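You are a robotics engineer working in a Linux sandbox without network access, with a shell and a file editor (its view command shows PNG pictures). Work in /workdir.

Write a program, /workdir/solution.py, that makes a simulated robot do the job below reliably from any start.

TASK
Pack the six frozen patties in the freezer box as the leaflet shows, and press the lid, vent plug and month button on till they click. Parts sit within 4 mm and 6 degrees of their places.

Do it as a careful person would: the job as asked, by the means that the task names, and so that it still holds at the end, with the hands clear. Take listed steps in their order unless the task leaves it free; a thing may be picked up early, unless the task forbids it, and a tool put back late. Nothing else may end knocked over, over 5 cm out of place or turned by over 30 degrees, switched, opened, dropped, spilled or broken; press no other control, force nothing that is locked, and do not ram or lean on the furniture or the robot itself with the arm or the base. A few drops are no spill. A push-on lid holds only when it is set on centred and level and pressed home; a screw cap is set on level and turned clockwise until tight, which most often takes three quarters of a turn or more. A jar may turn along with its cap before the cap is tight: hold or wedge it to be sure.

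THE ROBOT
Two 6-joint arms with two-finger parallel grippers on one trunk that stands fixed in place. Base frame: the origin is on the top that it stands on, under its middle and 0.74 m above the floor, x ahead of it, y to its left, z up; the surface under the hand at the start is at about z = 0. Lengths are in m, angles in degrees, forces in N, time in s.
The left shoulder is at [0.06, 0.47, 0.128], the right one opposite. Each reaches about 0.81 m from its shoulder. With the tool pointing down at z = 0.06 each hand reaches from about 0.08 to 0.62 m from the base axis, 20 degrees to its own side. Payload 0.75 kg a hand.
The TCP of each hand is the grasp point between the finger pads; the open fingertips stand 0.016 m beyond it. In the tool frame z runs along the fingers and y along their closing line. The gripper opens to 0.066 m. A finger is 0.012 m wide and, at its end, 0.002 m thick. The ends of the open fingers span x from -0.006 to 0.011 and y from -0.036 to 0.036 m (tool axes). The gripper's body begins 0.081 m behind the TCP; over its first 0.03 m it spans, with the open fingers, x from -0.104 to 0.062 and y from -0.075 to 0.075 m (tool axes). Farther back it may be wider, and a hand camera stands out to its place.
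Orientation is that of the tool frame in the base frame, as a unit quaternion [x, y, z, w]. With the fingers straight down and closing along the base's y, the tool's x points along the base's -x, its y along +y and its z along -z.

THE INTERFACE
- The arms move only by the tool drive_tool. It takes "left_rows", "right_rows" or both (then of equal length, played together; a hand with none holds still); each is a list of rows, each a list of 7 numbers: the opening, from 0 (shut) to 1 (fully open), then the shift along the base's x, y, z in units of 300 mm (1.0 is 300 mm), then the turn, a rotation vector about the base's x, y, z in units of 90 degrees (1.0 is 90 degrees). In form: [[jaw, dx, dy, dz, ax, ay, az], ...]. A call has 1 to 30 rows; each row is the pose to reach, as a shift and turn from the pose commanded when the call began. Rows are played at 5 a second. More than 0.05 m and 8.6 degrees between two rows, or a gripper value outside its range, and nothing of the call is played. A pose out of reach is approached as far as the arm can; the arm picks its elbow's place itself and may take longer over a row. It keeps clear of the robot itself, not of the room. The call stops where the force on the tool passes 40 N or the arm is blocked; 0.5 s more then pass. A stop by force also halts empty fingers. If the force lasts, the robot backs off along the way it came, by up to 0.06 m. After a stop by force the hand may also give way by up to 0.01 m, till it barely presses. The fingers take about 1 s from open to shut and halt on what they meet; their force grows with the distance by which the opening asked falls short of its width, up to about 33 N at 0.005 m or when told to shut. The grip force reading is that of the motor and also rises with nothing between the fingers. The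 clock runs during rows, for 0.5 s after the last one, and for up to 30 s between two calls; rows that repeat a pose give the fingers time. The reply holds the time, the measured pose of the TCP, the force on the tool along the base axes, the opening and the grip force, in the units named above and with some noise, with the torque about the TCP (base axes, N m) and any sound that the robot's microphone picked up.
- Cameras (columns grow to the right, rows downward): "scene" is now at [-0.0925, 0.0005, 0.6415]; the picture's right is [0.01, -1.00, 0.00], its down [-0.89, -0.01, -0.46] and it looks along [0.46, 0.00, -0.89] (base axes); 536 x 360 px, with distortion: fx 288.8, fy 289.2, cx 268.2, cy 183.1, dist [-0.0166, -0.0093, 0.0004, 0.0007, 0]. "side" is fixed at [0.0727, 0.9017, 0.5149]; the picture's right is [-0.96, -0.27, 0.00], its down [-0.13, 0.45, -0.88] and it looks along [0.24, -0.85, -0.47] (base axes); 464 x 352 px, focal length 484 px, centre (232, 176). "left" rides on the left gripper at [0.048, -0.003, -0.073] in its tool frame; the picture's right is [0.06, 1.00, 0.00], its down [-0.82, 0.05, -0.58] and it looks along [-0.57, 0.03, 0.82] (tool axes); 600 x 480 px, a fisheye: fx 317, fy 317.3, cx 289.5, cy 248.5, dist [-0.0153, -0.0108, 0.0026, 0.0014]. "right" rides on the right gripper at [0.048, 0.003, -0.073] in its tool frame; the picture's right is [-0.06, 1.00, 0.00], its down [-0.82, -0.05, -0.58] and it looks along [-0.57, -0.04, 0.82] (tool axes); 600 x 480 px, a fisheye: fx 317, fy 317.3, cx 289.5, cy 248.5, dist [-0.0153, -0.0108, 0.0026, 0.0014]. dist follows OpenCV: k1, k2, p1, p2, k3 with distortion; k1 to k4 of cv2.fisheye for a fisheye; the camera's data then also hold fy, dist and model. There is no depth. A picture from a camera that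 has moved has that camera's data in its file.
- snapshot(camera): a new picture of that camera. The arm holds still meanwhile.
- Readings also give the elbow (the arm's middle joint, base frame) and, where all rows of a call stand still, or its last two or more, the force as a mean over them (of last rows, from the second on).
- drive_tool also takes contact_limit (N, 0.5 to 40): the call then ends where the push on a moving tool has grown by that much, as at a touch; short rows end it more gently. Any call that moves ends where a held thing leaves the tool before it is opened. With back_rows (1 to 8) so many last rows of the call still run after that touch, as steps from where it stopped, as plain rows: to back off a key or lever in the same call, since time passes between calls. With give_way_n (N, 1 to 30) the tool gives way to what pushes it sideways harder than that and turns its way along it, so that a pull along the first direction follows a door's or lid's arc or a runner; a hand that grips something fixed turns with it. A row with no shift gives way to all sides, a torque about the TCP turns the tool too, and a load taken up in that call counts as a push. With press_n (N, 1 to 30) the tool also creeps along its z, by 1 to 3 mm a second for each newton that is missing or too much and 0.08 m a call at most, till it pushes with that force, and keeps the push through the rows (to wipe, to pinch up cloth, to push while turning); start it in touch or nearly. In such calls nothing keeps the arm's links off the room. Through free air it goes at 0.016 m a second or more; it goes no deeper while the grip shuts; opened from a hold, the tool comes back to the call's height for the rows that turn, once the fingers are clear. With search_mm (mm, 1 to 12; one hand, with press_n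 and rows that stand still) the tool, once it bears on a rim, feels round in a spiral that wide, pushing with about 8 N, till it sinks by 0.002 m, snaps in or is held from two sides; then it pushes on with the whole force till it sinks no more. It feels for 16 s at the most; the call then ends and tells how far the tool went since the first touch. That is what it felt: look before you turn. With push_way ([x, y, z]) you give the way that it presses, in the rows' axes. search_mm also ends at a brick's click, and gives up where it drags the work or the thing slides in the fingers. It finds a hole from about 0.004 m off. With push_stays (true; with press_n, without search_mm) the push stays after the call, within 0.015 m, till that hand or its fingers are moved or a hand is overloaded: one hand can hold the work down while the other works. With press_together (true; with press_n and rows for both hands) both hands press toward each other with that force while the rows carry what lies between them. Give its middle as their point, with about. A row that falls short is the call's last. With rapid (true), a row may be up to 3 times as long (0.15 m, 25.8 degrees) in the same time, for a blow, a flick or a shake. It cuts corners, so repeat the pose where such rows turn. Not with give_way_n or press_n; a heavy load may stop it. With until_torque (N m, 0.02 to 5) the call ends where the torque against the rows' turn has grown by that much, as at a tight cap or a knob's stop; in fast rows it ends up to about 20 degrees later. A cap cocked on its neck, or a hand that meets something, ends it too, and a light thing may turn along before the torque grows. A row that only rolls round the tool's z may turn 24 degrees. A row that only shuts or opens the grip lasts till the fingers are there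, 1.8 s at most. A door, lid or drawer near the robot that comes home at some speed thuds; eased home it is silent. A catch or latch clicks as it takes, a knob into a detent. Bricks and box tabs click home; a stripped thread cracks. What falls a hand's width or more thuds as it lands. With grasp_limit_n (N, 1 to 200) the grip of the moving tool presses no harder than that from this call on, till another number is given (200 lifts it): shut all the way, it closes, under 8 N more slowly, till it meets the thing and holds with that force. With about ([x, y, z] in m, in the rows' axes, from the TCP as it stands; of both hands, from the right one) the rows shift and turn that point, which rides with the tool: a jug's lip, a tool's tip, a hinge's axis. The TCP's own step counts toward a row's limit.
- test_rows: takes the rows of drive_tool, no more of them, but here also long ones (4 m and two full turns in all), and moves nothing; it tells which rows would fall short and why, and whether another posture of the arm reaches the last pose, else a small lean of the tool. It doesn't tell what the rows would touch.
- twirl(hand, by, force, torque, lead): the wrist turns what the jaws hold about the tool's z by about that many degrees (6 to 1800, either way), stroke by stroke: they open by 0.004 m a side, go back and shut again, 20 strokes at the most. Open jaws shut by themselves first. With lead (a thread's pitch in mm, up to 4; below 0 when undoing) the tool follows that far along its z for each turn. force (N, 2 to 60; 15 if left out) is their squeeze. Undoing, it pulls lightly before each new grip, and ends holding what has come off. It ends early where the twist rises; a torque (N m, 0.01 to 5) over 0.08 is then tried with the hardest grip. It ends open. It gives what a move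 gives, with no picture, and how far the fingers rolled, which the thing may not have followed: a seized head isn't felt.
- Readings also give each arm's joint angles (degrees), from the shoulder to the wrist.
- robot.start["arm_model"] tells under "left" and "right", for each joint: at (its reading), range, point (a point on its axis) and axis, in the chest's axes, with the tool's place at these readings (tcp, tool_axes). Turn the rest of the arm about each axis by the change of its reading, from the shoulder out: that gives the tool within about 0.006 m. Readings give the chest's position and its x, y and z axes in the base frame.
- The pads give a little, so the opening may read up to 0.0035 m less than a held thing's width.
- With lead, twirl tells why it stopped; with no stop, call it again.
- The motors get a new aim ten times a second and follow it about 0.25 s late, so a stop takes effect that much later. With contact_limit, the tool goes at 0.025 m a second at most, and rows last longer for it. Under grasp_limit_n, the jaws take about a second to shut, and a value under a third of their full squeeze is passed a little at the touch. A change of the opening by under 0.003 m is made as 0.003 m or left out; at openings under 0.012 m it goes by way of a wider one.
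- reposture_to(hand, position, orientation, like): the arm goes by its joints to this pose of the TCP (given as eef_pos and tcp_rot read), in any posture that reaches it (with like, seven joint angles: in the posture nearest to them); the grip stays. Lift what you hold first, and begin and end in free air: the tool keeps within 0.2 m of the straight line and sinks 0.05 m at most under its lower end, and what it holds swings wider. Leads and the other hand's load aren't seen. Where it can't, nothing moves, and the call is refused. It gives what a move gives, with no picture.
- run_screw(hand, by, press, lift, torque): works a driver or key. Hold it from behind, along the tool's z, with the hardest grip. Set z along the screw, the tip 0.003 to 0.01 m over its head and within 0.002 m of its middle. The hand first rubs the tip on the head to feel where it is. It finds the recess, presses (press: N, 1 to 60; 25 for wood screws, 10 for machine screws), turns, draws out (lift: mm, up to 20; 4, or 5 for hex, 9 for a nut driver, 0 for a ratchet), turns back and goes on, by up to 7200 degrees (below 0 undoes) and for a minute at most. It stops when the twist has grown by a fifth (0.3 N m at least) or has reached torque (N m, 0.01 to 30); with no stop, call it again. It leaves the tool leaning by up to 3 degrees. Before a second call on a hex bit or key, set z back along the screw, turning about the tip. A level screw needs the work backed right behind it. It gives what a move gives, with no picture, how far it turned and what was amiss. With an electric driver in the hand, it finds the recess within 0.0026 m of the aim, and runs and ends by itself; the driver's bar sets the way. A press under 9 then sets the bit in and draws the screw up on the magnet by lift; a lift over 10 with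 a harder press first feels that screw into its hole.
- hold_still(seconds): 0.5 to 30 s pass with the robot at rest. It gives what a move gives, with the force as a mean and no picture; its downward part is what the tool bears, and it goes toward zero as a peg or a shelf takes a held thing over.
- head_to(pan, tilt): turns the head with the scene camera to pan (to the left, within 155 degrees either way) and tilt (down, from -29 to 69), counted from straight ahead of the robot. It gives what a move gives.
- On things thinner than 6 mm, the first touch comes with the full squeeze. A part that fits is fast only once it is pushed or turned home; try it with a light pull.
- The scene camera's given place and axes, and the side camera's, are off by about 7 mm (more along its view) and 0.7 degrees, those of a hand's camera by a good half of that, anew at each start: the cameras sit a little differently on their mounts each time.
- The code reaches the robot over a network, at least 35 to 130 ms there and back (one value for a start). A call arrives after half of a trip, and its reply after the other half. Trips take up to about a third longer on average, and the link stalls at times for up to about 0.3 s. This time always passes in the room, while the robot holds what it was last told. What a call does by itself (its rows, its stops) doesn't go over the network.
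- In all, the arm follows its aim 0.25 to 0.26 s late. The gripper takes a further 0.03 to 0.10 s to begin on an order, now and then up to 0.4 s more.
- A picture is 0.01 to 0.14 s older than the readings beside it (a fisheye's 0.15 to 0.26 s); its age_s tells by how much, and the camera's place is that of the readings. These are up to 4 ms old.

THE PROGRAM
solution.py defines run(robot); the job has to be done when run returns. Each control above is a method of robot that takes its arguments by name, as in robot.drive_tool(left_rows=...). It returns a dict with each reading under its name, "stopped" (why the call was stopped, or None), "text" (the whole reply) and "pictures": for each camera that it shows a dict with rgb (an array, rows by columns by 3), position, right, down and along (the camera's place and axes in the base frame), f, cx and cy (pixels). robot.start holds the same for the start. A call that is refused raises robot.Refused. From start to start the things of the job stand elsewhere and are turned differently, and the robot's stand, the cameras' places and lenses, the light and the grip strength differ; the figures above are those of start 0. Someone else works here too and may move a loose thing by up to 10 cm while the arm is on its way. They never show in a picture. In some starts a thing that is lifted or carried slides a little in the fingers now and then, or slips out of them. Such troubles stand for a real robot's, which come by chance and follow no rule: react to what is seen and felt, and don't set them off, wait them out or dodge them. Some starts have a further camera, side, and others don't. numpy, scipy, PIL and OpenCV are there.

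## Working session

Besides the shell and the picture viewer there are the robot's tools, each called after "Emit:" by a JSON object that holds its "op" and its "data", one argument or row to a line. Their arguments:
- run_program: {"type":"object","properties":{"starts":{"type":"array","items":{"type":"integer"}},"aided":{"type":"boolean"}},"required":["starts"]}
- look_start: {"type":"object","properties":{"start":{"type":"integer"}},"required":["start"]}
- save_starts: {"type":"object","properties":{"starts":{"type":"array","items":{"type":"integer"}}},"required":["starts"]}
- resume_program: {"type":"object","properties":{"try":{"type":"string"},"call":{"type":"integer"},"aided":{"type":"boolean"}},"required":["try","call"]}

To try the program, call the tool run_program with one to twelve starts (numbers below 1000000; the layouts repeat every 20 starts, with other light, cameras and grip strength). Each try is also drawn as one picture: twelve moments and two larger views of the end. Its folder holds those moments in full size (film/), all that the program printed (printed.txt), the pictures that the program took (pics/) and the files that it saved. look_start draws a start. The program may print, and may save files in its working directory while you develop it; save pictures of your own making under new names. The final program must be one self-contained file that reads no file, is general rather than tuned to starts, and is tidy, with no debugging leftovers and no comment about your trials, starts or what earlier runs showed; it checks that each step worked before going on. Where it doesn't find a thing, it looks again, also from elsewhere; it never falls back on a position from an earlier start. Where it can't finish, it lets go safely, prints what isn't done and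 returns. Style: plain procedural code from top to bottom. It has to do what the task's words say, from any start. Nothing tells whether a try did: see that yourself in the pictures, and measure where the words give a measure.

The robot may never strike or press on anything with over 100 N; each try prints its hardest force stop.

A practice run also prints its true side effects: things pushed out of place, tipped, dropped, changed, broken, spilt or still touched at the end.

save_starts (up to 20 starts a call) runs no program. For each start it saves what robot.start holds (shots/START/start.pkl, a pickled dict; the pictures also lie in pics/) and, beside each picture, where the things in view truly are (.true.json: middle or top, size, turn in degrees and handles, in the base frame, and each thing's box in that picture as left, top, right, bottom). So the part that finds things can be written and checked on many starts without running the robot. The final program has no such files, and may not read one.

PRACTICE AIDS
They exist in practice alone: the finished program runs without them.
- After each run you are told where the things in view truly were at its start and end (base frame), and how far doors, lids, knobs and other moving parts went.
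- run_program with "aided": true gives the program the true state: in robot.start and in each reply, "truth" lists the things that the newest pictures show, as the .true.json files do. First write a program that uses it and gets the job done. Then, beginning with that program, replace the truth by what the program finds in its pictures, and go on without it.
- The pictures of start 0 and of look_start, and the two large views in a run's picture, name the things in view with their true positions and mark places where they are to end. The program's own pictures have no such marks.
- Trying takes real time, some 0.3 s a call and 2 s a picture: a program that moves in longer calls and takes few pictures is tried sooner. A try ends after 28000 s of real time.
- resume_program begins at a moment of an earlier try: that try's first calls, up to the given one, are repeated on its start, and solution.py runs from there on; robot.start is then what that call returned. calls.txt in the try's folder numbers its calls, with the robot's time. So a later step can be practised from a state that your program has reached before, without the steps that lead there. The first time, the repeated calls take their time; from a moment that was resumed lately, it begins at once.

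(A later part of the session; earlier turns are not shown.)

View /workdir/m0.png

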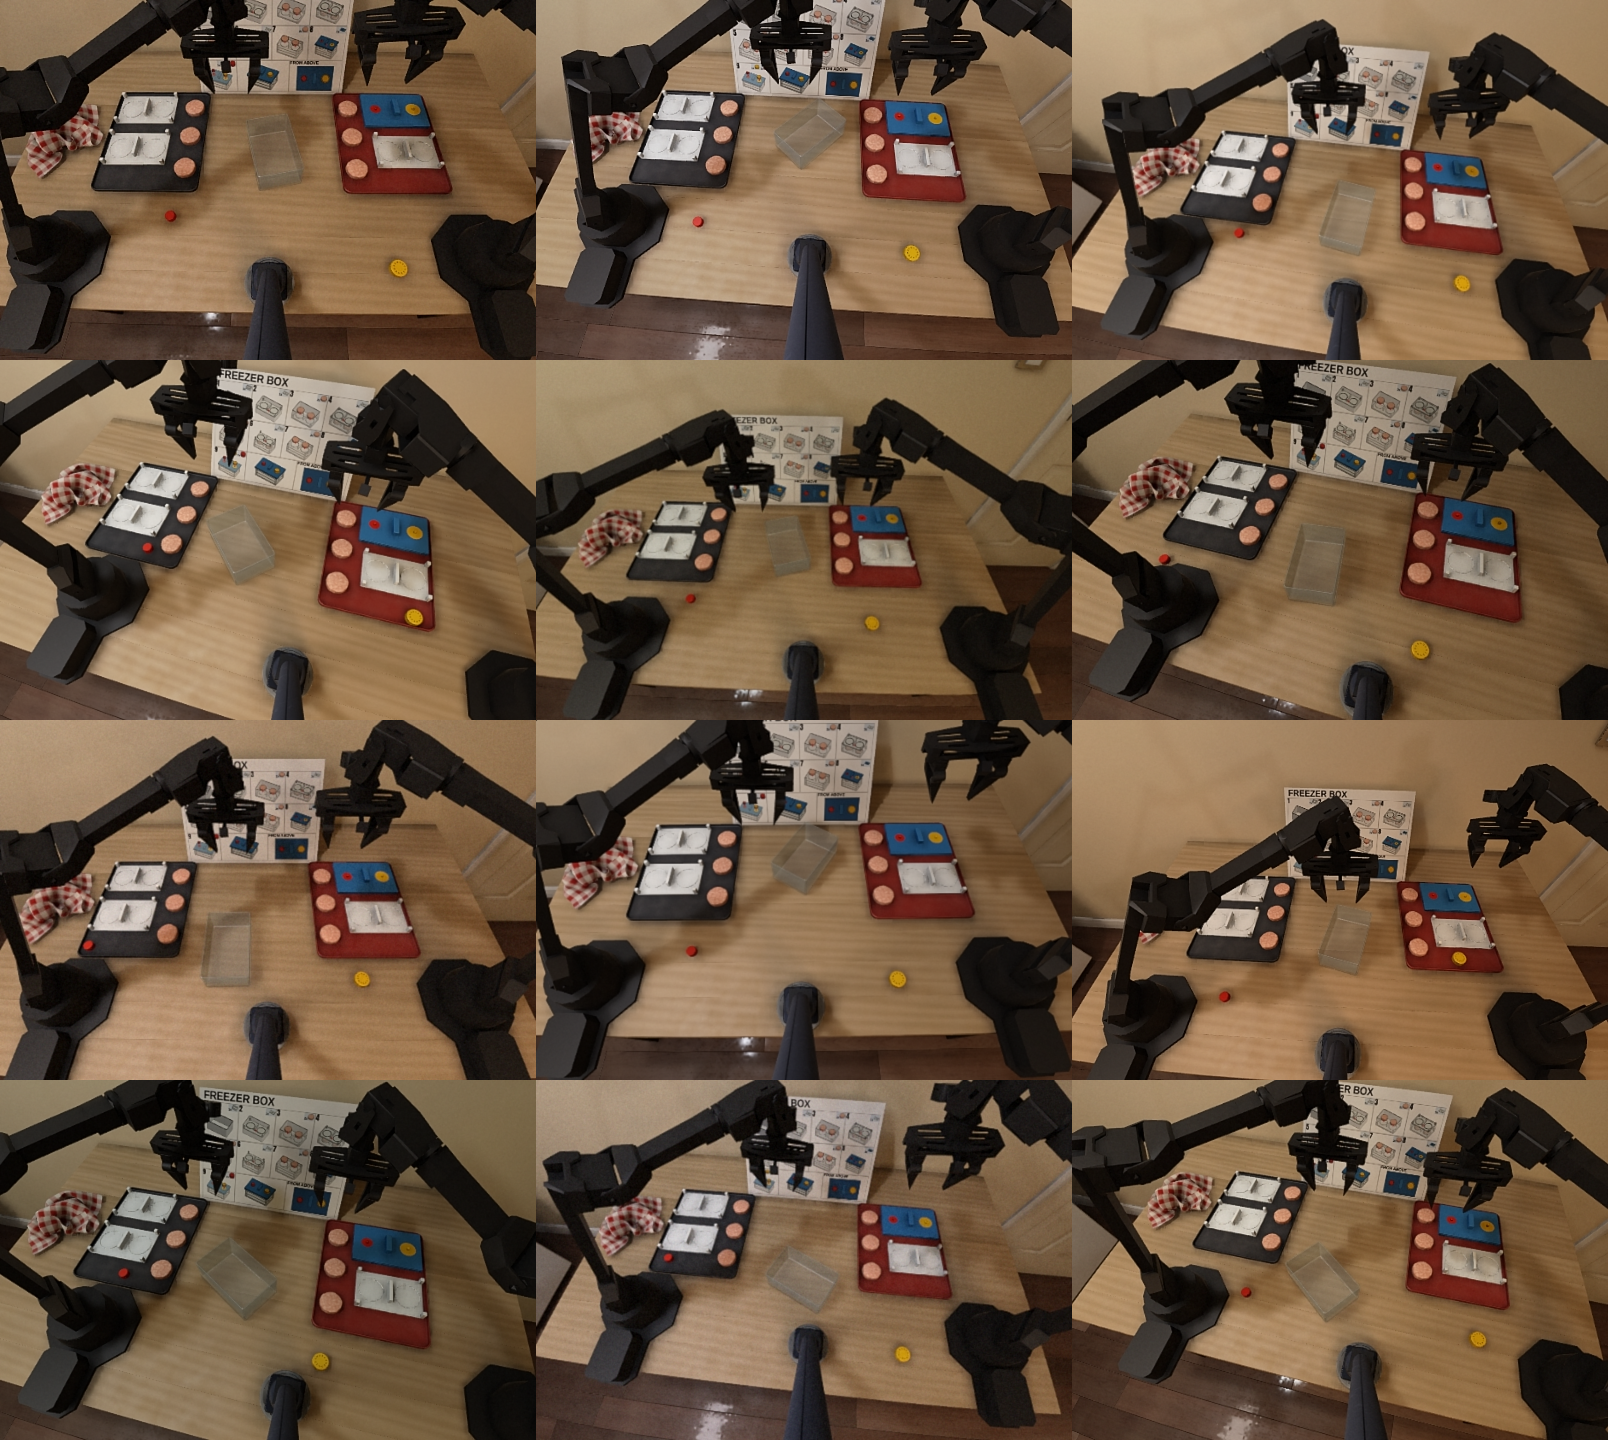

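View /workdir/m1.png

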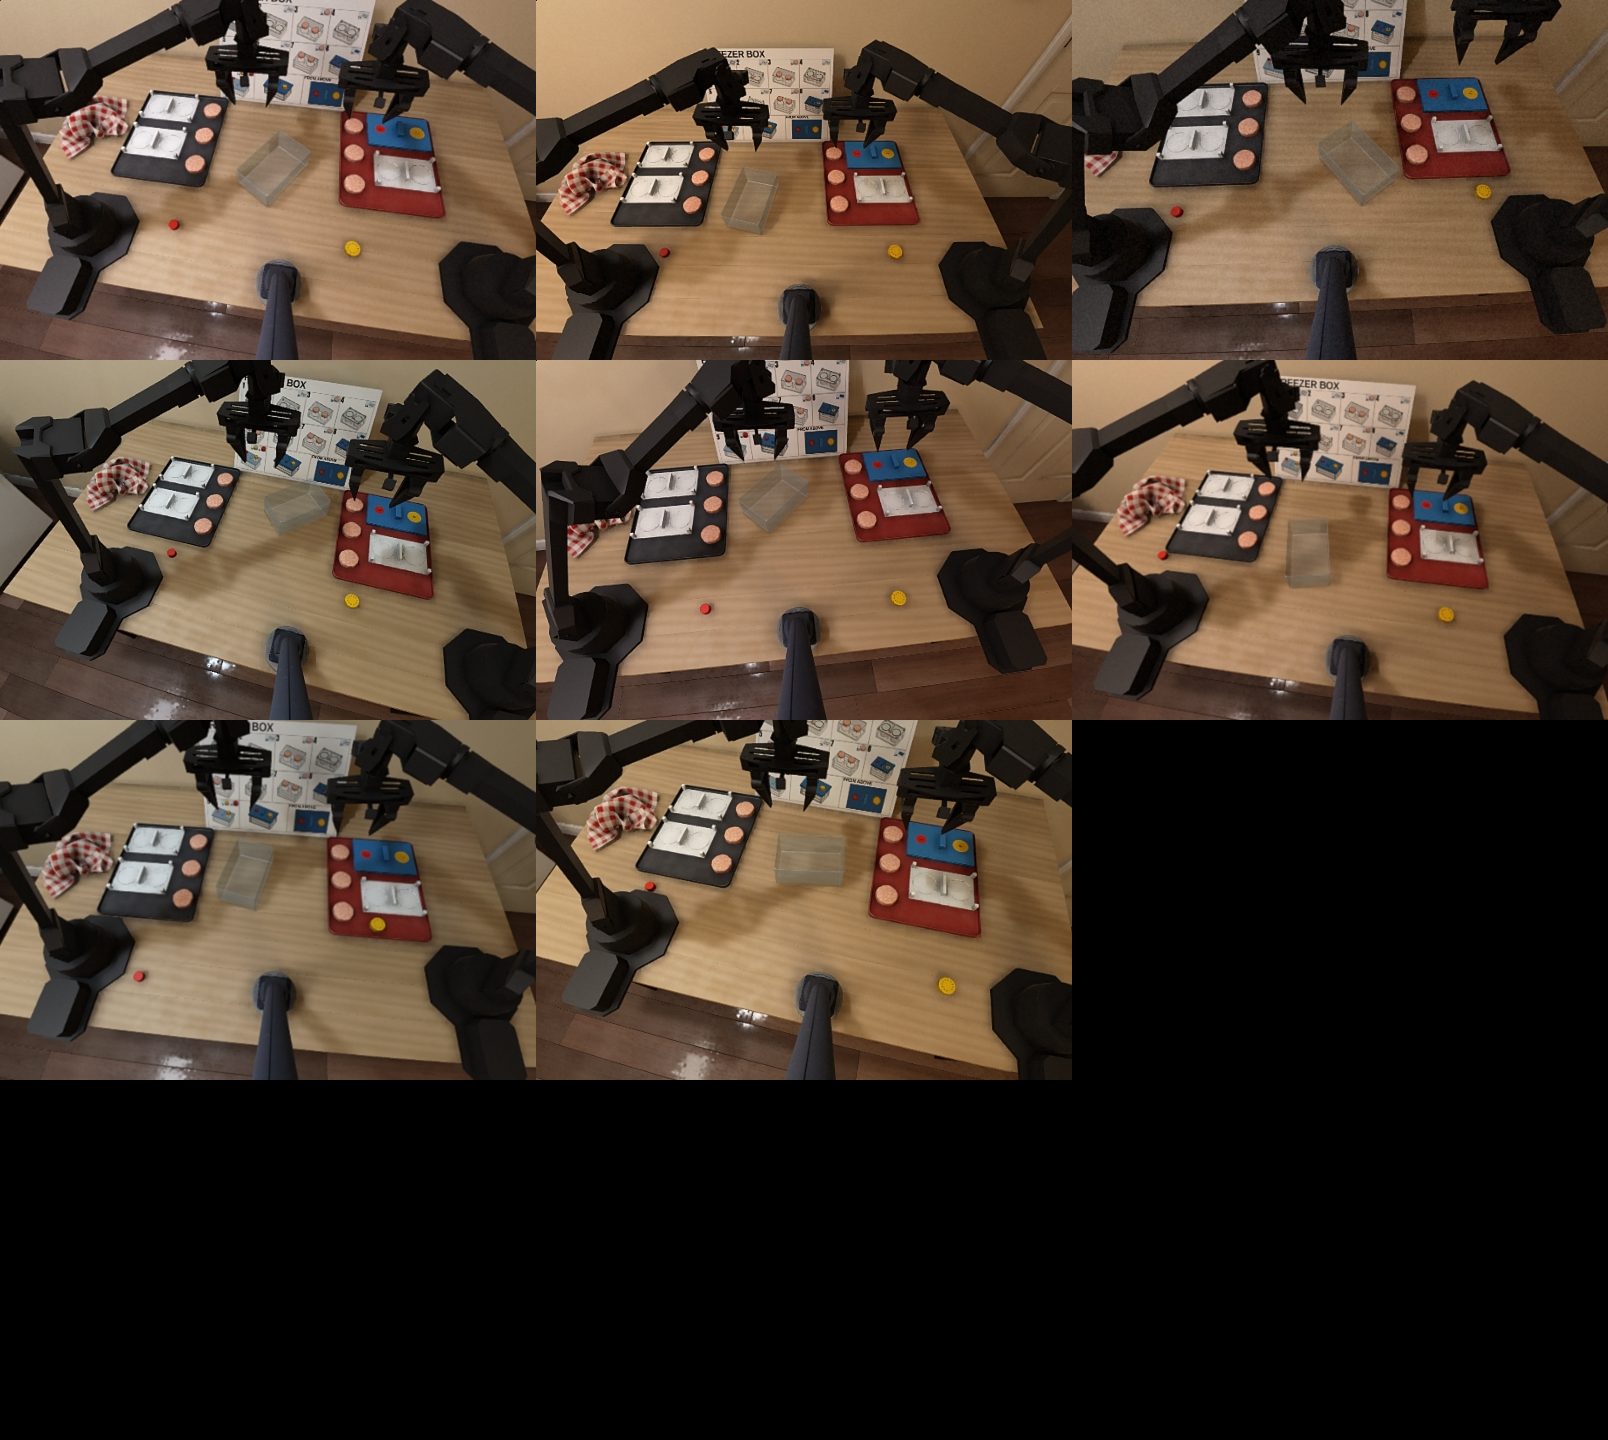

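```bash
cd /workdir; grep -E "^---|freezer box \[|vent|month|red tray" layouts.txt | awk '{printf "%s ", $0} /tray/{print ""}' | sed -E 's/\[0.172, 0.11, 0.073\]//; s/\[0.0, 0.073\]//; s/\[0.024, 0.024, 0.014\]//; s/\[0.036, 0.036, 0.014\]//; s/\[0.27, 0.33, 0.012\]//; s/\[\]//g; s/ +/ /g; s/\[0.0[04]*, 0.01[259]\]//g'; ls shots/*/pics/000_side.png | wc -l; python3 -c "
import pickle
for s in range(20):
    d=pickle.load(open(f'shots/{s}/start.pkl','rb'))
    p=d['pictures']
    print(s,d['left_eef_pos'],d['right_eef_pos'],d['head pan, tilt'],p['scene']['position'],p['scene']['f'],p['left']['f'],p['left']['rgb'].shape,p['scene']['rgb'].shape, d['chest position'])
"
```

```text
--- 0 freezer box [0.317, -0.007, 0.037] 12.0 vent plug [0.152, 0.235, 0.007] -84.0  month button [0.037, -0.278, 0.007] 132.0  red tray [0.382, -0.315, 0.006] -90.0  
--- 1 freezer box [0.335, 0.017, 0.037] 137.0 vent plug [0.072, 0.282, 0.007] -40.0  month button [0.028, -0.241, 0.007] -112.0  red tray [0.332, -0.265, 0.006] -90.0  
--- 2 freezer box [0.209, 0.017, 0.037] -8.0 vent plug [0.134, 0.306, 0.007] 125.0  month button [0.082, -0.28, 0.007] -146.0  red tray [0.332, -0.265, 0.006] -90.0  
--- 3 freezer box [0.265, 0.182, 0.037] 43.0 vent plug [0.204, 0.421, 0.011] -54.0  month button [0.192, -0.256, 0.011] -129.0  red tray [0.334, -0.168, 0.006] -90.0  
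--- 4 freezer box [0.337, 0.061, 0.037] -164.0 vent plug [0.163, 0.328, 0.007] 118.0  month button [0.108, -0.183, 0.007] 87.0  red tray [0.382, -0.215, 0.006] -90.0  
--- 5 freezer box [0.234, 0.168, 0.037] -174.0 vent plug [0.163, 0.552, 0.007] -19.0  month button [0.106, -0.093, 0.007] 158.0  red tray [0.382, -0.165, 0.006] -90.0  
--- 6 freezer box [0.179, 0.097, 0.037] -179.0 vent plug [0.196, 0.473, 0.011] 135.0  month button [0.111, -0.232, 0.007] 1.0  red tray [0.332, -0.265, 0.006] -90.0  
--- 7 freezer box [0.39, -0.014, 0.037] 147.0 vent plug [0.133, 0.262, 0.007] -73.0  month button [0.062, -0.22, 0.007] -58.0  red tray [0.382, -0.315, 0.006] -90.0  
--- 8 freezer box [0.287, -0.008, 0.037] -14.0 vent plug [0.115, 0.298, 0.007] -26.0  month button [0.252, -0.33, 0.011] -107.0  red tray [0.382, -0.315, 0.006] -90.0  
--- 9 freezer box [0.238, 0.165, 0.037] -123.0 vent plug [0.2, 0.461, 0.011] 12.0  month button [0.09, -0.063, 0.007] 50.0  red tray [0.332, -0.165, 0.006] -90.0  
--- 10 freezer box [0.174, 0.032, 0.037] 63.0 vent plug [0.213, 0.447, 0.011] -5.0  month button [0.006, -0.242, 0.007] -15.0  red tray [0.332, -0.265, 0.006] -90.0  
--- 11 freezer box [0.182, 0.131, 0.037] 51.0 vent plug [0.118, 0.325, 0.007] 176.0  month button [0.127, -0.271, 0.007] -13.0  red tray [0.385, -0.22, 0.006] -90.0  
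--- 12 freezer box [0.286, 0.05, 0.037] 147.0 vent plug [0.104, 0.276, 0.007] 177.0  month button [0.107, -0.164, 0.007] 33.0  red tray [0.382, -0.265, 0.006] -90.0  
--- 13 freezer box [0.285, 0.137, 0.037] -13.0 vent plug [0.139, 0.363, 0.007] -157.0  month button [0.137, -0.257, 0.007] 165.0  red tray [0.382, -0.215, 0.006] -90.0  
--- 14 freezer box [0.249, -0.062, 0.037] 36.0 vent plug [0.15, 0.365, 0.007] 76.0  month button [0.174, -0.365, 0.007] -37.0  red tray [0.382, -0.315, 0.006] -90.0  
--- 15 freezer box [0.409, 0.06, 0.037] -49.0 vent plug [0.175, 0.375, 0.007] 26.0  month button [0.161, -0.139, 0.007] 16.0  red tray [0.382, -0.215, 0.006] -90.0  
--- 16 freezer box [0.367, 0.034, 0.037] 134.0 vent plug [0.076, 0.222, 0.007] 9.0  month button [0.053, -0.249, 0.007] 117.0  red tray [0.382, -0.315, 0.006] -90.0  
--- 17 freezer box [0.251, 0.133, 0.037] -169.0 vent plug [0.204, 0.545, 0.007] -170.0  month button [0.135, -0.23, 0.007] -88.0  red tray [0.382, -0.215, 0.006] -90.0  
--- 18 freezer box [0.311, 0.102, 0.037] -12.0 vent plug [0.015, 0.327, 0.007] 18.0  month button [0.202, -0.259, 0.011] 66.0  red tray [0.332, -0.265, 0.006] -90.0  
--- 19 freezer box [0.326, 0.088, 0.037] 99.0 vent plug [0.178, 0.48, 0.007] -46.0  month button [0.087, -0.269, 0.007] -66.0  red tray [0.382, -0.215, 0.006] -90.0  
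20
0 [0.3438, 0.0782, 0.2292] [0.2948, -0.1947, 0.2981] [0.4, 62.5] [-9.250e-02  5.000e-04  6.415e-01] 288.8 317.0 (480, 600, 3) (360, 536, 3) [0.0002, 0.0002, 0.1278]
1 [0.3471, 0.0589, 0.2286] [0.2983, -0.1884, 0.2585] [3.4, 64.3] [-0.0951  0.0038  0.6394] 260.4 317.0 (480, 600, 3) (360, 536, 3) [0.0002, -0.0, 0.1281]
2 [0.3429, 0.0795, 0.2292] [0.3599, -0.2089, 0.2301] [7.6, 56.7] [-0.0858  0.0099  0.6487] 245.9 317.0 (480, 600, 3) (360, 536, 3) [-0.0001, 0.0001, 0.1279]
3 [0.278, 0.2196, 0.3117] [0.2818, -0.0596, 0.2627] [14.3, 58.4] [-0.0895  0.0179  0.6465] 282.0 317.0 (480, 600, 3) (360, 536, 3) [0.0002, 0.0, 0.1282]
4 [0.3202, 0.1482, 0.2303] [0.329, -0.1256, 0.2539] [0.8, 54.2] [-0.0823  0.0011  0.652 ] 237.5 317.0 (480, 600, 3) (360, 536, 3) [0.0001, -0.0, 0.128]
5 [0.2801, 0.2165, 0.3139] [0.3472, -0.0631, 0.2285] [14.4, 56.3] [-0.0871  0.0188  0.6491] 297.5 317.0 (480, 600, 3) (360, 536, 3) [-0.0001, 0.0, 0.1279]
6 [0.3419, 0.0826, 0.229] [0.3106, -0.1682, 0.2748] [-0.2, 56.3] [-8.480e-02 -3.000e-04  6.492e-01] 261.4 317.0 (480, 600, 3) (360, 536, 3) [-0.0001, 0.0001, 0.1279]
7 [0.3432, 0.0799, 0.229] [0.3163, -0.2736, 0.3116] [-0.3, 61.2] [-9.08e-02 -3.00e-04  6.43e-01] 281.3 317.0 (480, 600, 3) (360, 536, 3) [0.0001, -0.0001, 0.128]
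8 [0.2886, 0.0094, 0.2288] [0.3872, -0.3415, 0.2577] [2.8, 51.7] [-0.0797  0.004   0.6554] 247.8 317.0 (480, 600, 3) (360, 536, 3) [0.0, 0.0001, 0.1282]
9 [0.3352, 0.2493, 0.2307] [0.3507, -0.0428, 0.2317] [12.5, 58.5] [-0.0891  0.0157  0.6464] 287.9 317.0 (480, 600, 3) (360, 536, 3) [-0.0001, -0.0, 0.128]
10 [0.3367, 0.1045, 0.2293] [0.285, -0.209, 0.3139] [5.8, 62.4] [-0.0927  0.0068  0.6416] 235.8 317.0 (480, 600, 3) (360, 536, 3) [-0.0001, -0.0, 0.1281]
11 [0.3246, 0.1375, 0.2298] [0.331, -0.1205, 0.2297] [13.1, 60.3] [-0.0914  0.0159  0.6442] 255.2 317.0 (480, 600, 3) (360, 536, 3) [0.0001, 0.0001, 0.1278]
12 [0.3351, 0.1094, 0.2292] [0.3238, -0.1396, 0.2299] [9.3, 61.3] [-0.0919  0.0112  0.6429] 266.5 317.0 (480, 600, 3) (360, 536, 3) [-0.0, 0.0001, 0.128]
13 [0.3227, 0.1421, 0.2294] [0.3306, -0.1233, 0.2297] [-0.2, 55.4] [-8.370e-02 -3.000e-04  6.503e-01] 246.2 317.0 (480, 600, 3) (360, 536, 3) [0.0, -0.0, 0.128]
14 [0.2877, 0.012, 0.2289] [0.3195, -0.2696, 0.2856] [-2.0, 63.5] [-0.0938 -0.0024  0.6403] 282.0 317.0 (480, 600, 3) (360, 536, 3) [0.0, -0.0001, 0.1279]
15 [0.3209, 0.1477, 0.2838] [0.2712, -0.0992, 0.2812] [14.8, 58.9] [-0.0899  0.0184  0.6451] 257.8 317.0 (480, 600, 3) (360, 536, 3) [-0.0001, -0.0, 0.1281]
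16 [0.349, 0.0526, 0.2285] [0.3396, -0.2422, 0.2304] [-5.5, 62.6] [-0.0929 -0.0066  0.6414] 254.9 317.0 (480, 600, 3) (360, 536, 3) [-0.0, -0.0001, 0.1279]
17 [0.3082, 0.1734, 0.2651] [0.3258, -0.1352, 0.2295] [7.4, 57.6] [-0.0869  0.0094  0.6476] 260.1 317.0 (480, 600, 3) (360, 536, 3) [0.0001, 0.0, 0.1281]
18 [0.3327, 0.1174, 0.2678] [0.3231, -0.1409, 0.2298] [5.2, 62.9] [-0.0933  0.0061  0.6411] 256.8 317.0 (480, 600, 3) (360, 536, 3) [-0.0, 0.0001, 0.128]
19 [0.3247, 0.1373, 0.2299] [0.3244, -0.1389, 0.23] [12.2, 63.0] [-0.0947  0.0141  0.6408] 284.7 317.0 (480, 600, 3) (360, 536, 3) [0.0002, 0.0002, 0.128]
```

```bash
mkdir -p /workdir/dev; cd /workdir; cat > dev/probe_lib.py <<'EOF'
import numpy as np, pickle, cv2
from scipy.spatial.transform import Rotation as Rot
S={}
def down(yaw=0,pitch=0):
    return Rot.from_euler('z',yaw,degrees=True)*Rot.from_euler('y',180-pitch,degrees=True)
def pose(h): 
    r=S['r']; return np.array(r[h+'_eef_pos']),Rot.from_quat(r[h+'_tcp_rot'])
def call(robot,**k):
    r=robot.drive_tool(**k); S['r']=r
    if r['stopped']: print('STOP',r['stopped'])
    return r
def move(robot,h,p=None,R=None,jaw=None,step=0.03,extra=1,**k):
    p0,R0=pose(h)
    if jaw is not None: S[h]=jaw
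    d=np.zeros(3) if p is None else np.array(p)-p0
    w=np.zeros(3) if R is None else (R*R0.inv()).as_rotvec(degrees=True)
    n=int(max(1,np.ceil(np.linalg.norm(d)/step),np.ceil(np.linalg.norm(w)/7)))
    rows=[[S.get(h,1.0),*(d*(i+1)/n/0.3),*(w*(i+1)/n/90)] for i in range(n)]
    rows+= [rows[-1]]*extra
    return call(robot,**{h+'_rows':[[float(x) for x in r] for r in rows]},**k)
def snap(robot,c,name):
    r=robot.snapshot(camera=c); S['r']=r
    pickle.dump(r,open(name+'.pkl','wb'))
    return r
def show(h,tag=''):
    r=S['r'];p,R=pose(h)
    print(tag,r['time_s'],np.round(p,4),np.round((R*down().inv()).as_euler('xyz',degrees=True),2),'F',r[h+'_ft_force'],'op',r[h+'_opening'],r[h+'_gripper_force'],'J',r[h+'_joint angles'])
def truth(r,name): return [t for t in r['truth'] if t['name']==name]
EOF
cat dev/probe_lib.py > solution.py; cat >> solution.py <<'EOF'
def run(robot):
    S['r']=robot.start
    print(robot.start.keys()); print(robot.start['truth'])
    print([a for a in dir(robot) if not a.startswith('_')])
    r=move(robot,'right',[0.30,-0.3,0.25],down(0)); show('right'); print(r.keys()); print(r['text']); print(r['pictures'].keys())
    move(robot,'left',[0.38,0.0,0.26],down(0,25)); show('left')
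    r=snap(robot,'left','leaf0'); print(r['text'])
    move(robot,'left',[0.48,0.08,0.24],down(0,25)); show('left')
    snap(robot,'left','leaf1')
    move(robot,'left',[0.48,-0.08,0.24],down(0,25)); show('left')
    snap(robot,'left','leaf2')
    move(robot,'left',[0.46,-0.08,0.16],down(0,20)); show('left')
    snap(robot,'left','leaf3')
    move(robot,'left',[0.46,0.08,0.16],down(0,20)); show('left')
    snap(robot,'left','leaf4')
    move(robot,'left',[0.30,0.0,0.13],down(12,0)); show('left')
    snap(robot,'left','box0')
    move(robot,'left',[0.31,0.0,0.12],down(-78,0)); show('left')
    snap(robot,'left','box1')
    move(robot,'left',[0.33,0.358,0.13],down(0,0)); show('left')
    move(robot,'left',[0.33,0.358,0.07],down(0,0)); show('left')
    snap(robot,'left','rack0')
    move(robot,'left',[0.345,0.358,0.06],down(-90,0)); show('left')
    snap(robot,'left','rack1')
    move(robot,'left',[0.152,0.235,0.06],down(-60,0)); show('left')
    snap(robot,'left','plug0')
    move(robot,'right',[0.47,-0.351,0.08],down(0)); show('right')
    snap(robot,'right','lid0')
    move(robot,'right',[0.48,-0.351,0.07],down(90)); show('right')
    snap(robot,'right','lid1')
    move(robot,'right',[0.037,-0.278,0.08],down(90)); show('right')
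    move(robot,'right',[0.037,-0.278,0.04],down(90)); show('right')
    snap(robot,'right','but0')
    snap(robot,'scene','sc')
EOF
```

```text
(no output)
```

Emit:
{"op": "run_program", "data": {
  "starts": [0],
  "aided": true
}}

```text
start 0: the program crashed; ended at 3 s after 3 calls; force stops 0; side effects: none; picture: runs/002_start0/film.png
truly, at the start (base frame, m): freezer box middle [0.317, -0.007, 0.037], turned 12.0 degrees; patty rack middle [0.345, 0.358, 0.015], turned -90.0 degrees; frozen patty middle [0.282, 0.219, 0.012], turned -90.0 degrees; frozen patty middle [0.382, 0.219, 0.012], turned 40.0 degrees; patty rack middle [0.482, 0.358, 0.015], turned -90.0 degrees; frozen patty middle [0.482, 0.219, 0.012], turned -20.0 degrees; frozen patty middle [0.282, -0.219, 0.012], turned 110.0 degrees; patty rack middle [0.341, -0.358, 0.015], turned -90.0 degrees; frozen patty middle [0.382, -0.219, 0.012], turned 50.0 degrees; frozen patty middle [0.482, -0.219, 0.012], turned -180.0 degrees; freezer box lid middle [0.48, -0.351, 0.019], turned -90.0 degrees; vent plug middle [0.152, 0.235, 0.007], turned -84.0 degrees; month button middle [0.037, -0.278, 0.007], turned 132.0 degrees; red tray middle [0.382, -0.315, 0.006], turned -90.0 degrees; black tray middle [0.382, 0.315, 0.006], turned -90.0 degrees; freezer box leaflet middle [0.643, 0.0, 0.133], turned -90.0 degrees
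truly, at the end (base frame, m): freezer box middle [0.317, -0.007, 0.037], turned 12.0 degrees; patty rack middle [0.345, 0.358, 0.015], turned -90.0 degrees; frozen patty middle [0.282, 0.219, 0.012], turned -90.0 degrees; frozen patty middle [0.382, 0.219, 0.012], turned 40.0 degrees; patty rack middle [0.482, 0.358, 0.015], turned -90.0 degrees; frozen patty middle [0.482, 0.219, 0.012], turned -20.0 degrees; frozen patty middle [0.282, -0.219, 0.012], turned 110.0 degrees; patty rack middle [0.341, -0.358, 0.015], turned -90.0 degrees; frozen patty middle [0.382, -0.219, 0.012], turned 50.0 degrees; frozen patty middle [0.482, -0.219, 0.012], turned -180.0 degrees; freezer box lid middle [0.48, -0.351, 0.019], turned -90.0 degrees; vent plug middle [0.152, 0.235, 0.007], turned -84.0 degrees; month button middle [0.037, -0.278, 0.007], turned 132.0 degrees; red tray middle [0.382, -0.315, 0.006], turned -90.0 degrees; freezer box leaflet middle [0.643, 0.0, 0.133], turned -90.0 degrees; black tray middle [0.382, 0.315, 0.006], turned -90.0 degrees
me': 'black tray', 'centre': [0.382, 0.315, 0.006], 'size': [0.27, 0.33, 0.012], 'yaw': -90.0, 'tilt': 0, 'foot_top_z': [0.0, 0.012]}, {'name': 'freezer box leaflet', 'centre': [0.643, 0.0, 0.133], 'size': [0.42, 0.193, 0.265], 'yaw': -90.0, 'tilt': 0, 'foot_top_z': [0.0, 0.265]}]
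['Refused', 'start']
 1.7 [ 0.2994 -0.2969  0.2492] [-0.23  0.34  0.11] F [6.4, 5.2, 4.1] op 0.066 0.0 J [35.9, -11.8, 0.0, 98.9, 0.0, 93.3, 35.7]
dict_keys(['stopped', 'text', 'time_s', 'left_eef_pos', 'left_tcp_rot', 'left_ft_force', 'left_moment', 'left_opening', 'left_gripper_force', 'left_joint angles', 'left_elbow', 'right_eef_pos', 'right_tcp_rot', 'right_ft_force', 'right_moment', 'right_opening', 'right_gripper_force', 'right_joint angles', 'right_elbow', "right joints allow a turn about the tool's z of", 'chest position', 'chest axes', 'head pan, tilt', 'truth', 'pictures'])
time_s: 1.7
left_eef_pos: [0.3434, 0.0781, 0.2293]
left_tcp_rot: [0.003, 1.0, 0.007, -0.006]
left_ft_force: [-4.0, 5.5, -3.2]
left_moment: [-0.08, -0.17, 0.04]
left_opening: 0.066
left_gripper_force: 0.1
left_joint angles: [54.1, 28.2, 0.0, 49.3, 0.1, 103.5, 53.8]
left_elbow: [0.1739, 0.313, 0.364]
right_eef_pos: [0.2994, -0.2969, 0.2492]
right_tcp_rot: [-0.001, 1.0, -0.002, -0.003]
right_ft_force: [6.4, 5.2, 4.1]
right_moment: [-0.15, 0.17, -0.01]
right_opening: 0.066
right_gripper_force: 0.0
right_joint angles: [35.9, -11.8, 0.0, 98.9, 0.0, 93.3, 35.7]
right_elbow: [0.058, -0.472, 0.4339]
right joints allow a turn about the tool's z of: [140.0, -210.0]
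chest position: [0.0002, 0.0002, 0.1278]
chest axes: [[1.0, 0.0, 0.0], [0.0, 1.0, 0.0], [0.0, 0.0, 1.0]]
head pan, tilt: [0.4, 62.5]
dict_keys([])
 3.1 [0.3742 0.0108 0.2562] [-1.000e-02 -2.168e+01 -5.800e-01] F [-2.9, 7.6, -1.7] op 0.066 0.0 J [62.3, 45.2, 0.0, 16.1, -19.9, 107.1, 53.8]
taken
Traceback (most recent call last):
  File "solution.py", line 36, in run
    move(robot,'left',[0.48,0.08,0.24],down(0,25)); show('left')
    ~~~~^^^^^^^^^^^^^^^^^^^^^^^^^^^^^^^^^^^^^^^^^^
  File "solution.py", line 13, in move
    p0,R0=pose(h)
          ~~~~^^^
  File "solution.py", line 7, in pose
    r=S['r']; return np.array(r[h+'_eef_pos']),Rot.from_quat(r[h+'_tcp_rot'])
                              ~^^^^^^^^^^^^^^
KeyError: 'left_eef_pos'
```

```bash
cd /workdir; sed -i "s/r=robot.snapshot(camera=c); S\['r'\]=r/r=robot.snapshot(camera=c); r['last']={k:v for k,v in S['r'].items() if k!='pictures'}/" dev/probe_lib.py
cat dev/probe_lib.py > solution.py; cat >> solution.py <<'EOF'
def run(robot):
    S['r']=robot.start
    r=move(robot,'right',[0.30,-0.3,0.25],down(0)); show('right')
    move(robot,'left',[0.48,0.12,0.24],down(-20,35)); show('left')
    r=snap(robot,'left','leaf1'); print(r.keys())
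    move(robot,'left',[0.46,0.12,0.14],down(-20,25)); show('left')
    snap(robot,'left','leaf2')
    move(robot,'left',[0.33,0.2,0.2],down(0,0)); show('left')
    move(robot,'right',[0.48,-0.12,0.24],down(20,35)); show('right')
    snap(robot,'right','leaf3')
    move(robot,'right',[0.46,-0.12,0.14],down(20,25)); show('right')
    snap(robot,'right','leaf4')
    move(robot,'right',[0.30,-0.3,0.2],down(0)); show('right')
    move(robot,'left',[0.30,0.0,0.13],down(12,0)); show('left')
    snap(robot,'left','box0')
    move(robot,'left',[0.31,0.0,0.12],down(-78,0)); show('left')
    snap(robot,'left','box1')
    move(robot,'left',[0.33,0.358,0.13],down(0,0)); show('left')
    move(robot,'left',[0.33,0.358,0.07],down(0,0)); show('left')
    snap(robot,'left','rack0')
    move(robot,'left',[0.345,0.358,0.06],down(-90,0)); show('left')
    snap(robot,'left','rack1')
    move(robot,'left',[0.152,0.235,0.06],down(-60,0)); show('left')
    snap(robot,'left','plug0')
    move(robot,'right',[0.47,-0.351,0.08],down(0)); show('right')
    snap(robot,'right','lid0')
    move(robot,'right',[0.48,-0.351,0.07],down(90)); show('right')
    snap(robot,'right','lid1')
    move(robot,'right',[0.037,-0.278,0.08],down(90)); show('right')
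    move(robot,'right',[0.037,-0.278,0.04],down(90)); show('right')
    snap(robot,'right','but0')
    snap(robot,'scene','sc')
EOF
```

```text
(no output)
```

Emit:
{"op": "run_program", "data": {
  "starts": [0],
  "aided": true
}}

```text
start 0: the program ran to its end; ended at 43 s after 30 calls; force stops 0; side effects: none; picture: runs/003_start0/film.png
truly, at the start (base frame, m): freezer box middle [0.317, -0.007, 0.037], turned 12.0 degrees; patty rack middle [0.345, 0.358, 0.015], turned -90.0 degrees; frozen patty middle [0.282, 0.219, 0.012], turned -90.0 degrees; frozen patty middle [0.382, 0.219, 0.012], turned 40.0 degrees; patty rack middle [0.482, 0.358, 0.015], turned -90.0 degrees; frozen patty middle [0.482, 0.219, 0.012], turned -20.0 degrees; frozen patty middle [0.282, -0.219, 0.012], turned 110.0 degrees; patty rack middle [0.341, -0.358, 0.015], turned -90.0 degrees; frozen patty middle [0.382, -0.219, 0.012], turned 50.0 degrees; frozen patty middle [0.482, -0.219, 0.012], turned -180.0 degrees; freezer box lid middle [0.48, -0.351, 0.019], turned -90.0 degrees; vent plug middle [0.152, 0.235, 0.007], turned -84.0 degrees; month button middle [0.037, -0.278, 0.007], turned 132.0 degrees; red tray middle [0.382, -0.315, 0.006], turned -90.0 degrees; black tray middle [0.382, 0.315, 0.006], turned -90.0 degrees; freezer box leaflet middle [0.643, 0.0, 0.133], turned -90.0 degrees
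truly, at the end (base frame, m): freezer box middle [0.317, -0.007, 0.037], turned 12.0 degrees; patty rack middle [0.345, 0.358, 0.015], turned -90.0 degrees; frozen patty middle [0.282, 0.219, 0.012], turned -90.0 degrees; frozen patty middle [0.382, 0.219, 0.012], turned 40.0 degrees; patty rack middle [0.482, 0.358, 0.015], turned -90.0 degrees; frozen patty middle [0.482, 0.219, 0.012], turned -20.0 degrees; frozen patty middle [0.282, -0.219, 0.012], turned 110.0 degrees; patty rack middle [0.341, -0.358, 0.015], turned -90.0 degrees; frozen patty middle [0.382, -0.219, 0.012], turned 50.0 degrees; frozen patty middle [0.482, -0.219, 0.012], turned -180.0 degrees; freezer box lid middle [0.48, -0.351, 0.019], turned -90.0 degrees; vent plug middle [0.152, 0.235, 0.007], turned -84.0 degrees; month button middle [0.037, -0.278, 0.007], turned 132.0 degrees; black tray middle [0.382, 0.315, 0.006], turned -90.0 degrees; red tray middle [0.382, -0.315, 0.006], turned -90.0 degrees; napkin middle [0.374, 0.576, 0.025], its own corners [[0.411, 0.622, 0.001], [0.25, 0.593, 0.008], [0.405, 0.506, 0.036], [0.496, 0.531, 0.002]], 21% lying open
 1.7 [ 0.2997 -0.297   0.2492] [-0.23  0.34  0.11] F [6.4, 5.2, 4.1] op 0.066 0.0 J [35.8, -11.7, 0.0, 98.9, 0.0, 93.3, 35.7]
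 3.7 [0.48   0.1176 0.2302] [ -0.13 -33.8  -20.18] F [10.9, -9.8, 2.5] op 0.066 0.0 J [44.8, 17.1, 0.0, 73.1, -15.4, 59.4, 28.8]
dict_keys(['stopped', 'text', 'taken', 'truth', 'pictures', 'last'])
 5.5 [0.4586 0.1241 0.1563] [ -0.75 -26.67 -19.83] F [0.5, -0.8, 3.2] op 0.066 0.1 J [44.8, 18.2, 0.0, 83.2, -12.6, 54.5, 29.9]
 7.6 [0.3305 0.1956 0.1911] [ 0.92  0.46 -0.23] F [7.5, -7.2, 0.1] op 0.066 0.0 J [45.5, 5.9, 0.0, 89.7, -0.3, 85.4, 45.3]
 10.2 [ 0.4772 -0.1255  0.238 ] [  0.33 -34.31  20.03] F [-6.1, -7.8, -2.1] op 0.066 0.0 J [44.3, 15.2, 0.0, 74.6, -15.4, 59.2, 28.4]
 12.0 [ 0.4632 -0.1168  0.1452] [  0.06 -26.19  20.09] F [0.5, -0.7, 3.9] op 0.066 0.1 J [45.2, 20.6, 0.0, 81.5, -13.3, 54.5, 30.6]
 14.8 [ 0.3011 -0.3006  0.1977] [-0.34  0.23 -0.  ] F [5.1, 4.1, -0.6] op 0.066 0.0 J [35.2, -11.6, 0.0, 108.6, -0.1, 83.3, 35.1]
 17.0 [0.3002 0.001  0.1346] [-0.07 -0.68 12.17] F [-6.1, 13.8, -3.4] op 0.066 0.1 J [63.1, 36.4, 0.0, 53.5, -0.7, 89.8, 75.2]
 20.6 [0.3092 0.0032 0.1203] [ -1.08   0.6  -77.92] F [-3.5, 6.9, 0.6] op 0.066 0.0 J [61.6, 38.2, 0.0, 53.1, 0.9, 89.6, -16.4]
 23.9 [0.3311 0.3552 0.1304] [ 0.69  0.   -0.34] F [7.8, -3.9, 1.5] op 0.066 0.1 J [23.4, -8.6, 0.0, 118.7, -0.6, 70.2, 23.3]
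 25.4 [0.3318 0.3582 0.0751] [-0.12 -0.8   0.23] F [1.5, -0.2, 4.0] op 0.066 0.1 J [22.5, -4.6, 0.0, 126.1, -0.2, 57.7, 22.7]
 28.9 [0.3403 0.36   0.0574] [-1.050e+00 -8.000e-02 -8.984e+01] F [-3.6, 1.4, 1.8] op 0.066 0.1 J [21.2, -0.2, 0.0, 125.0, 0.5, 56.2, -69.0]
 31.5 [0.1547 0.2397 0.0598] [  0.62   0.76 -60.25] F [-1.5, 5.6, -0.8] op 0.066 0.0 J [68.0, -9.8, 0.0, 135.3, -0.6, 55.4, 8.0]
 34.0 [ 0.4644 -0.3518  0.0795] [ 0.23  0.34 -0.46] F [-8.4, -2.1, -0.3] op 0.066 0.1 J [16.2, 17.3, 0.0, 95.8, 0.3, 67.2, 16.4]
 37.6 [ 0.4813 -0.3486  0.0705] [ 1.3  -0.97 90.15] F [-9.2, -2.5, -0.8] op 0.066 0.0 J [15.5, 21.4, 0.0, 91.2, 1.3, 68.4, -75.3]
 41.6 [ 0.0418 -0.2829  0.0825] [-0.81  0.65 90.16] F [1.4, -2.7, -1.6] op 0.066 0.0 J [96.3, -25.1, 0.0, 143.5, -0.8, 62.4, 6.4]
 42.9 [ 0.0363 -0.2738  0.0446] [-0.16 -0.49 90.16] F [0.1, 1.0, 4.8] op 0.066 0.0 J [97.1, -18.4, 0.0, 147.0, -0.3, 51.0, 7.2]
```

```bash
cd /workdir; ls -R runs/003_start0; cat runs/003_start0/calls.txt | head; python3 -c "
import pickle,cv2,numpy as np
def L(n): return pickle.load(open(f'runs/003_start0/{n}.pkl','rb'))
im=lambda n:list(L(n)['pictures'].values())[0]['rgb'][::-1,::-1,::-1]
W=np.vstack([np.hstack([im('leaf1'),im('leaf3')]),np.hstack([im('leaf2'),im('leaf4')])])
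cv2.imwrite('v.png',cv2.resize(W,None,fx=1.6,fy=1.6,interpolation=cv2.INTER_CUBIC))
print(L('leaf1')['truth'][:2])
"
```

```text
runs/003_start0:
box0.pkl
box1.pkl
but0.pkl
calls.txt
film
film.png
leaf1.pkl
leaf2.pkl
leaf3.pkl
leaf4.pkl
lid0.pkl
lid1.pkl
pics
plug0.pkl
printed.txt
rack0.pkl
rack1.pkl
sc.pkl
solution.py

runs/003_start0/film:
00_0s.png
01_5s.png
02_12s.png
03_12s.png
04_17s.png
05_24s.png
06_29s.png
07_34s.png
08_42s.png
09_42s.png
10_43s.png
11_43s.png

runs/003_start0/pics:
000_left.json
000_left.png
000_right.json
000_right.png
000_scene.json
000_scene.png
000_side.json
000_side.png
003_left.json
003_left.png
006_left.json
006_left.png
009_right.json
009_right.png
012_right.json
012_right.png
016_left.json
016_left.png
018_left.json
018_left.png
022_left.json
022_left.png
024_left.json
024_left.png
027_left.json
027_left.png
030_right.json
030_right.png
032_right.json
032_right.png
036_right.json
036_right.png
037_scene.json
037_scene.png
1 1.7 s drive_tool
2 3.7 s drive_tool
3 3.8 s snapshot
4 5.5 s drive_tool
5 5.6 s snapshot
6 7.6 s drive_tool
7 10.2 s drive_tool
8 10.3 s snapshot
9 12.0 s drive_tool
10 12.1 s snapshot
[{'name': 'freezer box', 'centre': [0.317, -0.007, 0.037], 'size': [0.172, 0.11, 0.073], 'yaw': 12.0, 'tilt': 0, 'foot_top_z': [0.0, 0.073]}, {'name': 'patty rack', 'centre': [0.345, 0.358, 0.015], 'size': [0.163, 0.101, 0.022], 'yaw': -90.0, 'tilt': 0, 'foot_top_z': [0.004, 0.026]}]
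```

View /workdir/v.png

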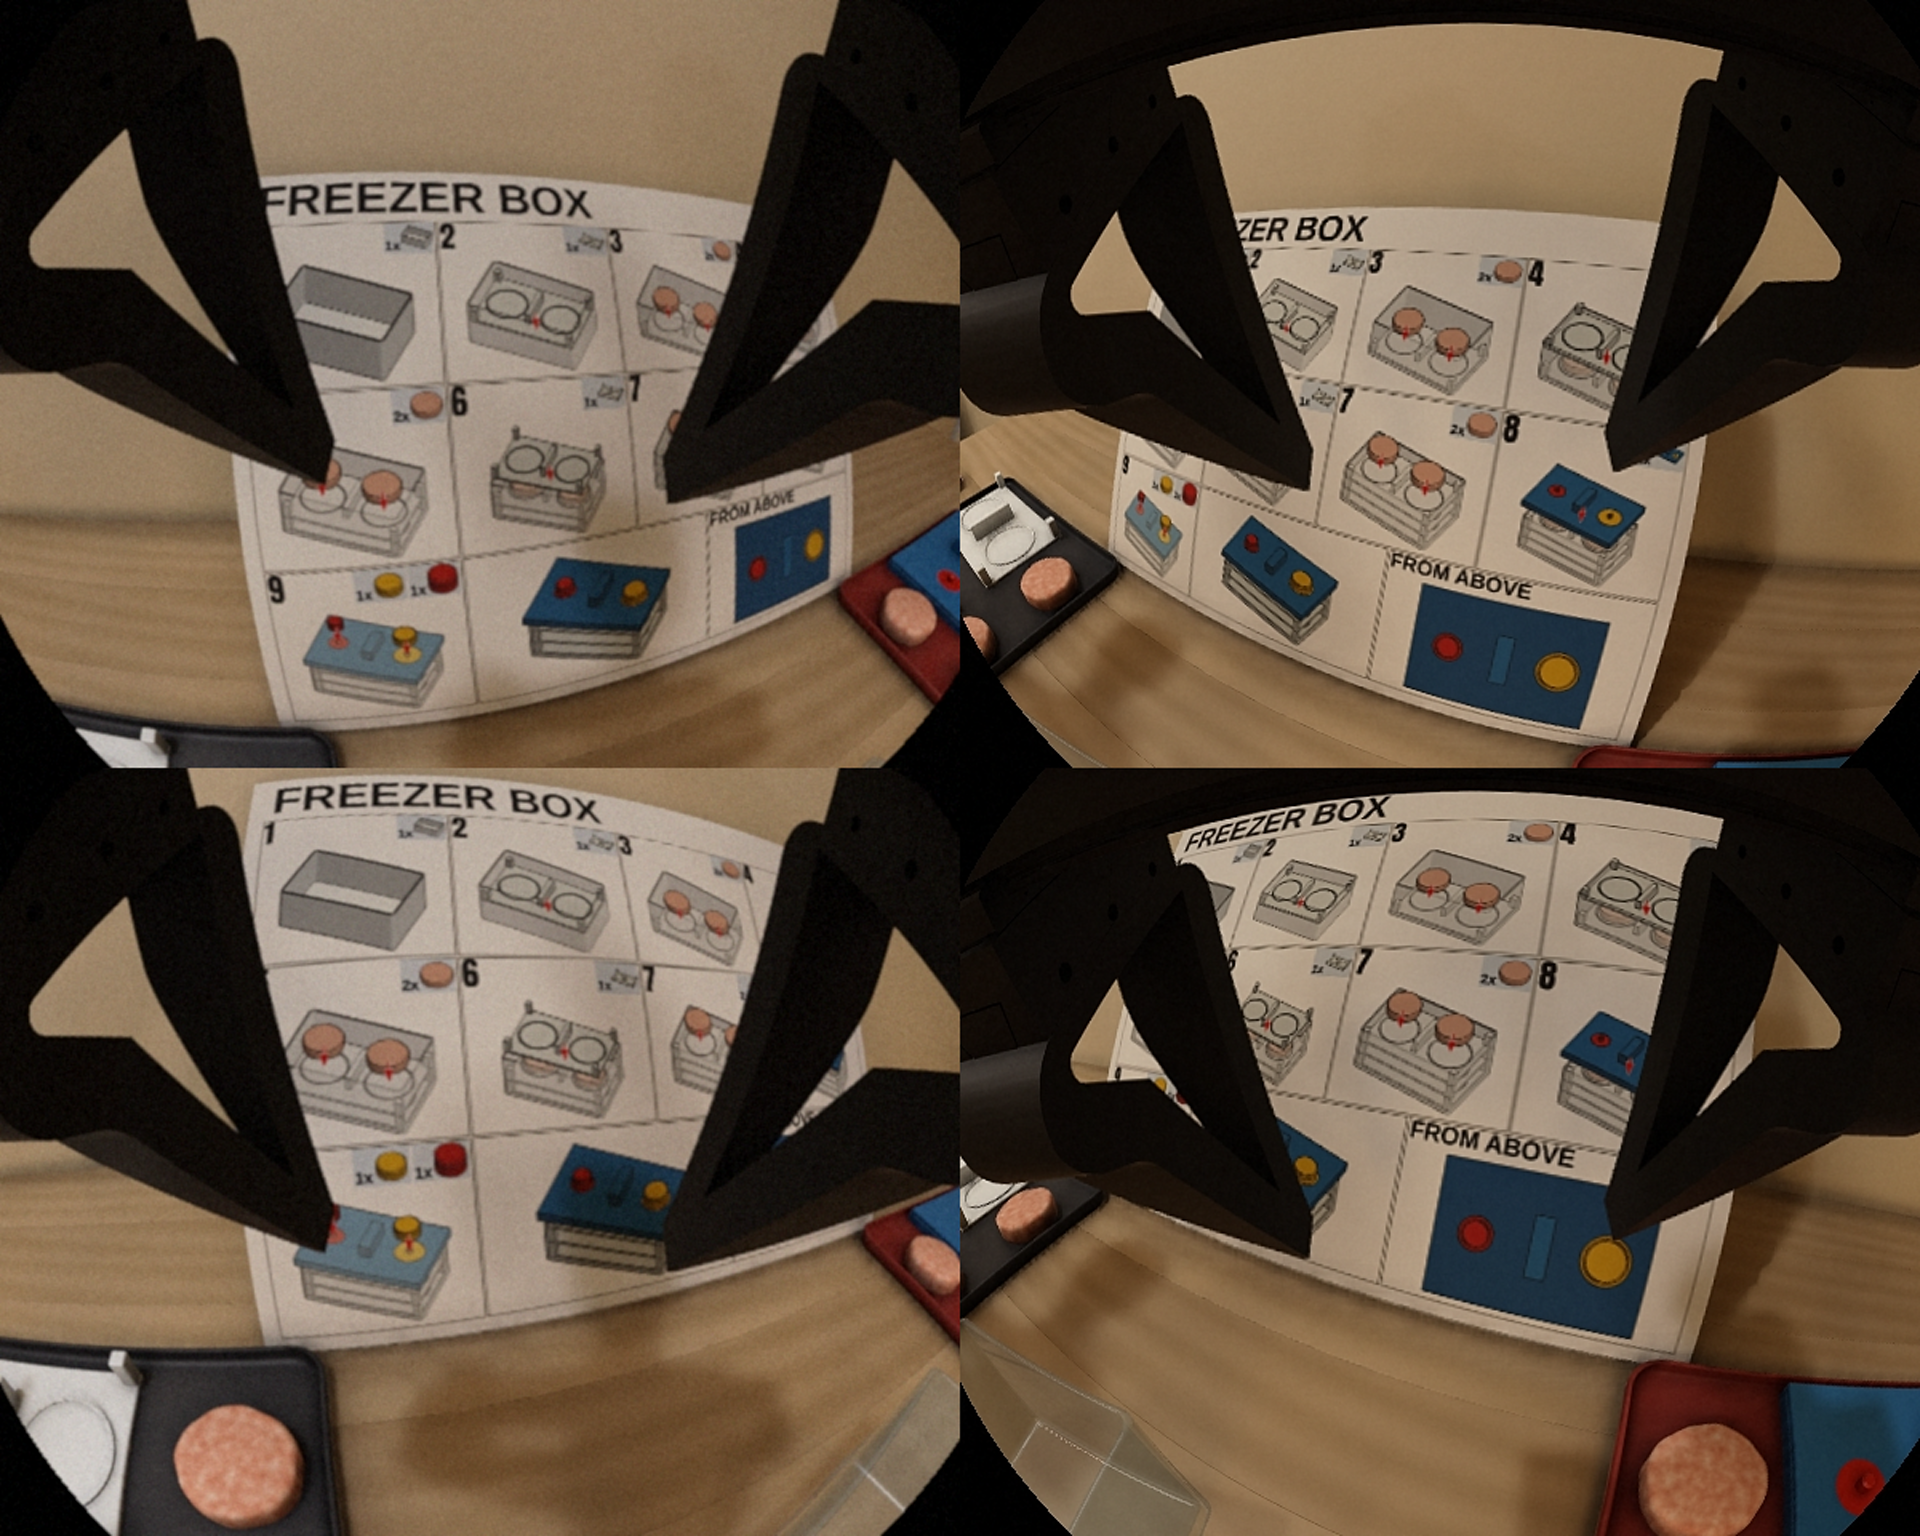

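```bash
cd /workdir; python3 -c "
import pickle,cv2,numpy as np
def L(n): return pickle.load(open(f'runs/003_start0/{n}.pkl','rb'))
im=lambda n:list(L(n)['pictures'].values())[0]['rgb'][::-1,::-1,::-1]
W=np.vstack([np.hstack([im('box0'),im('box1')]),np.hstack([im('rack0'),im('rack1')])])
cv2.imwrite('v.png',cv2.resize(W,None,fx=1.5,fy=1.5,interpolation=cv2.INTER_CUBIC))
W=np.vstack([np.hstack([im('lid0'),im('lid1')]),np.hstack([im('plug0'),im('but0')])])
cv2.imwrite('v2.png',cv2.resize(W,None,fx=1.5,fy=1.5,interpolation=cv2.INTER_CUBIC))
"
```

```text
(no output)
```

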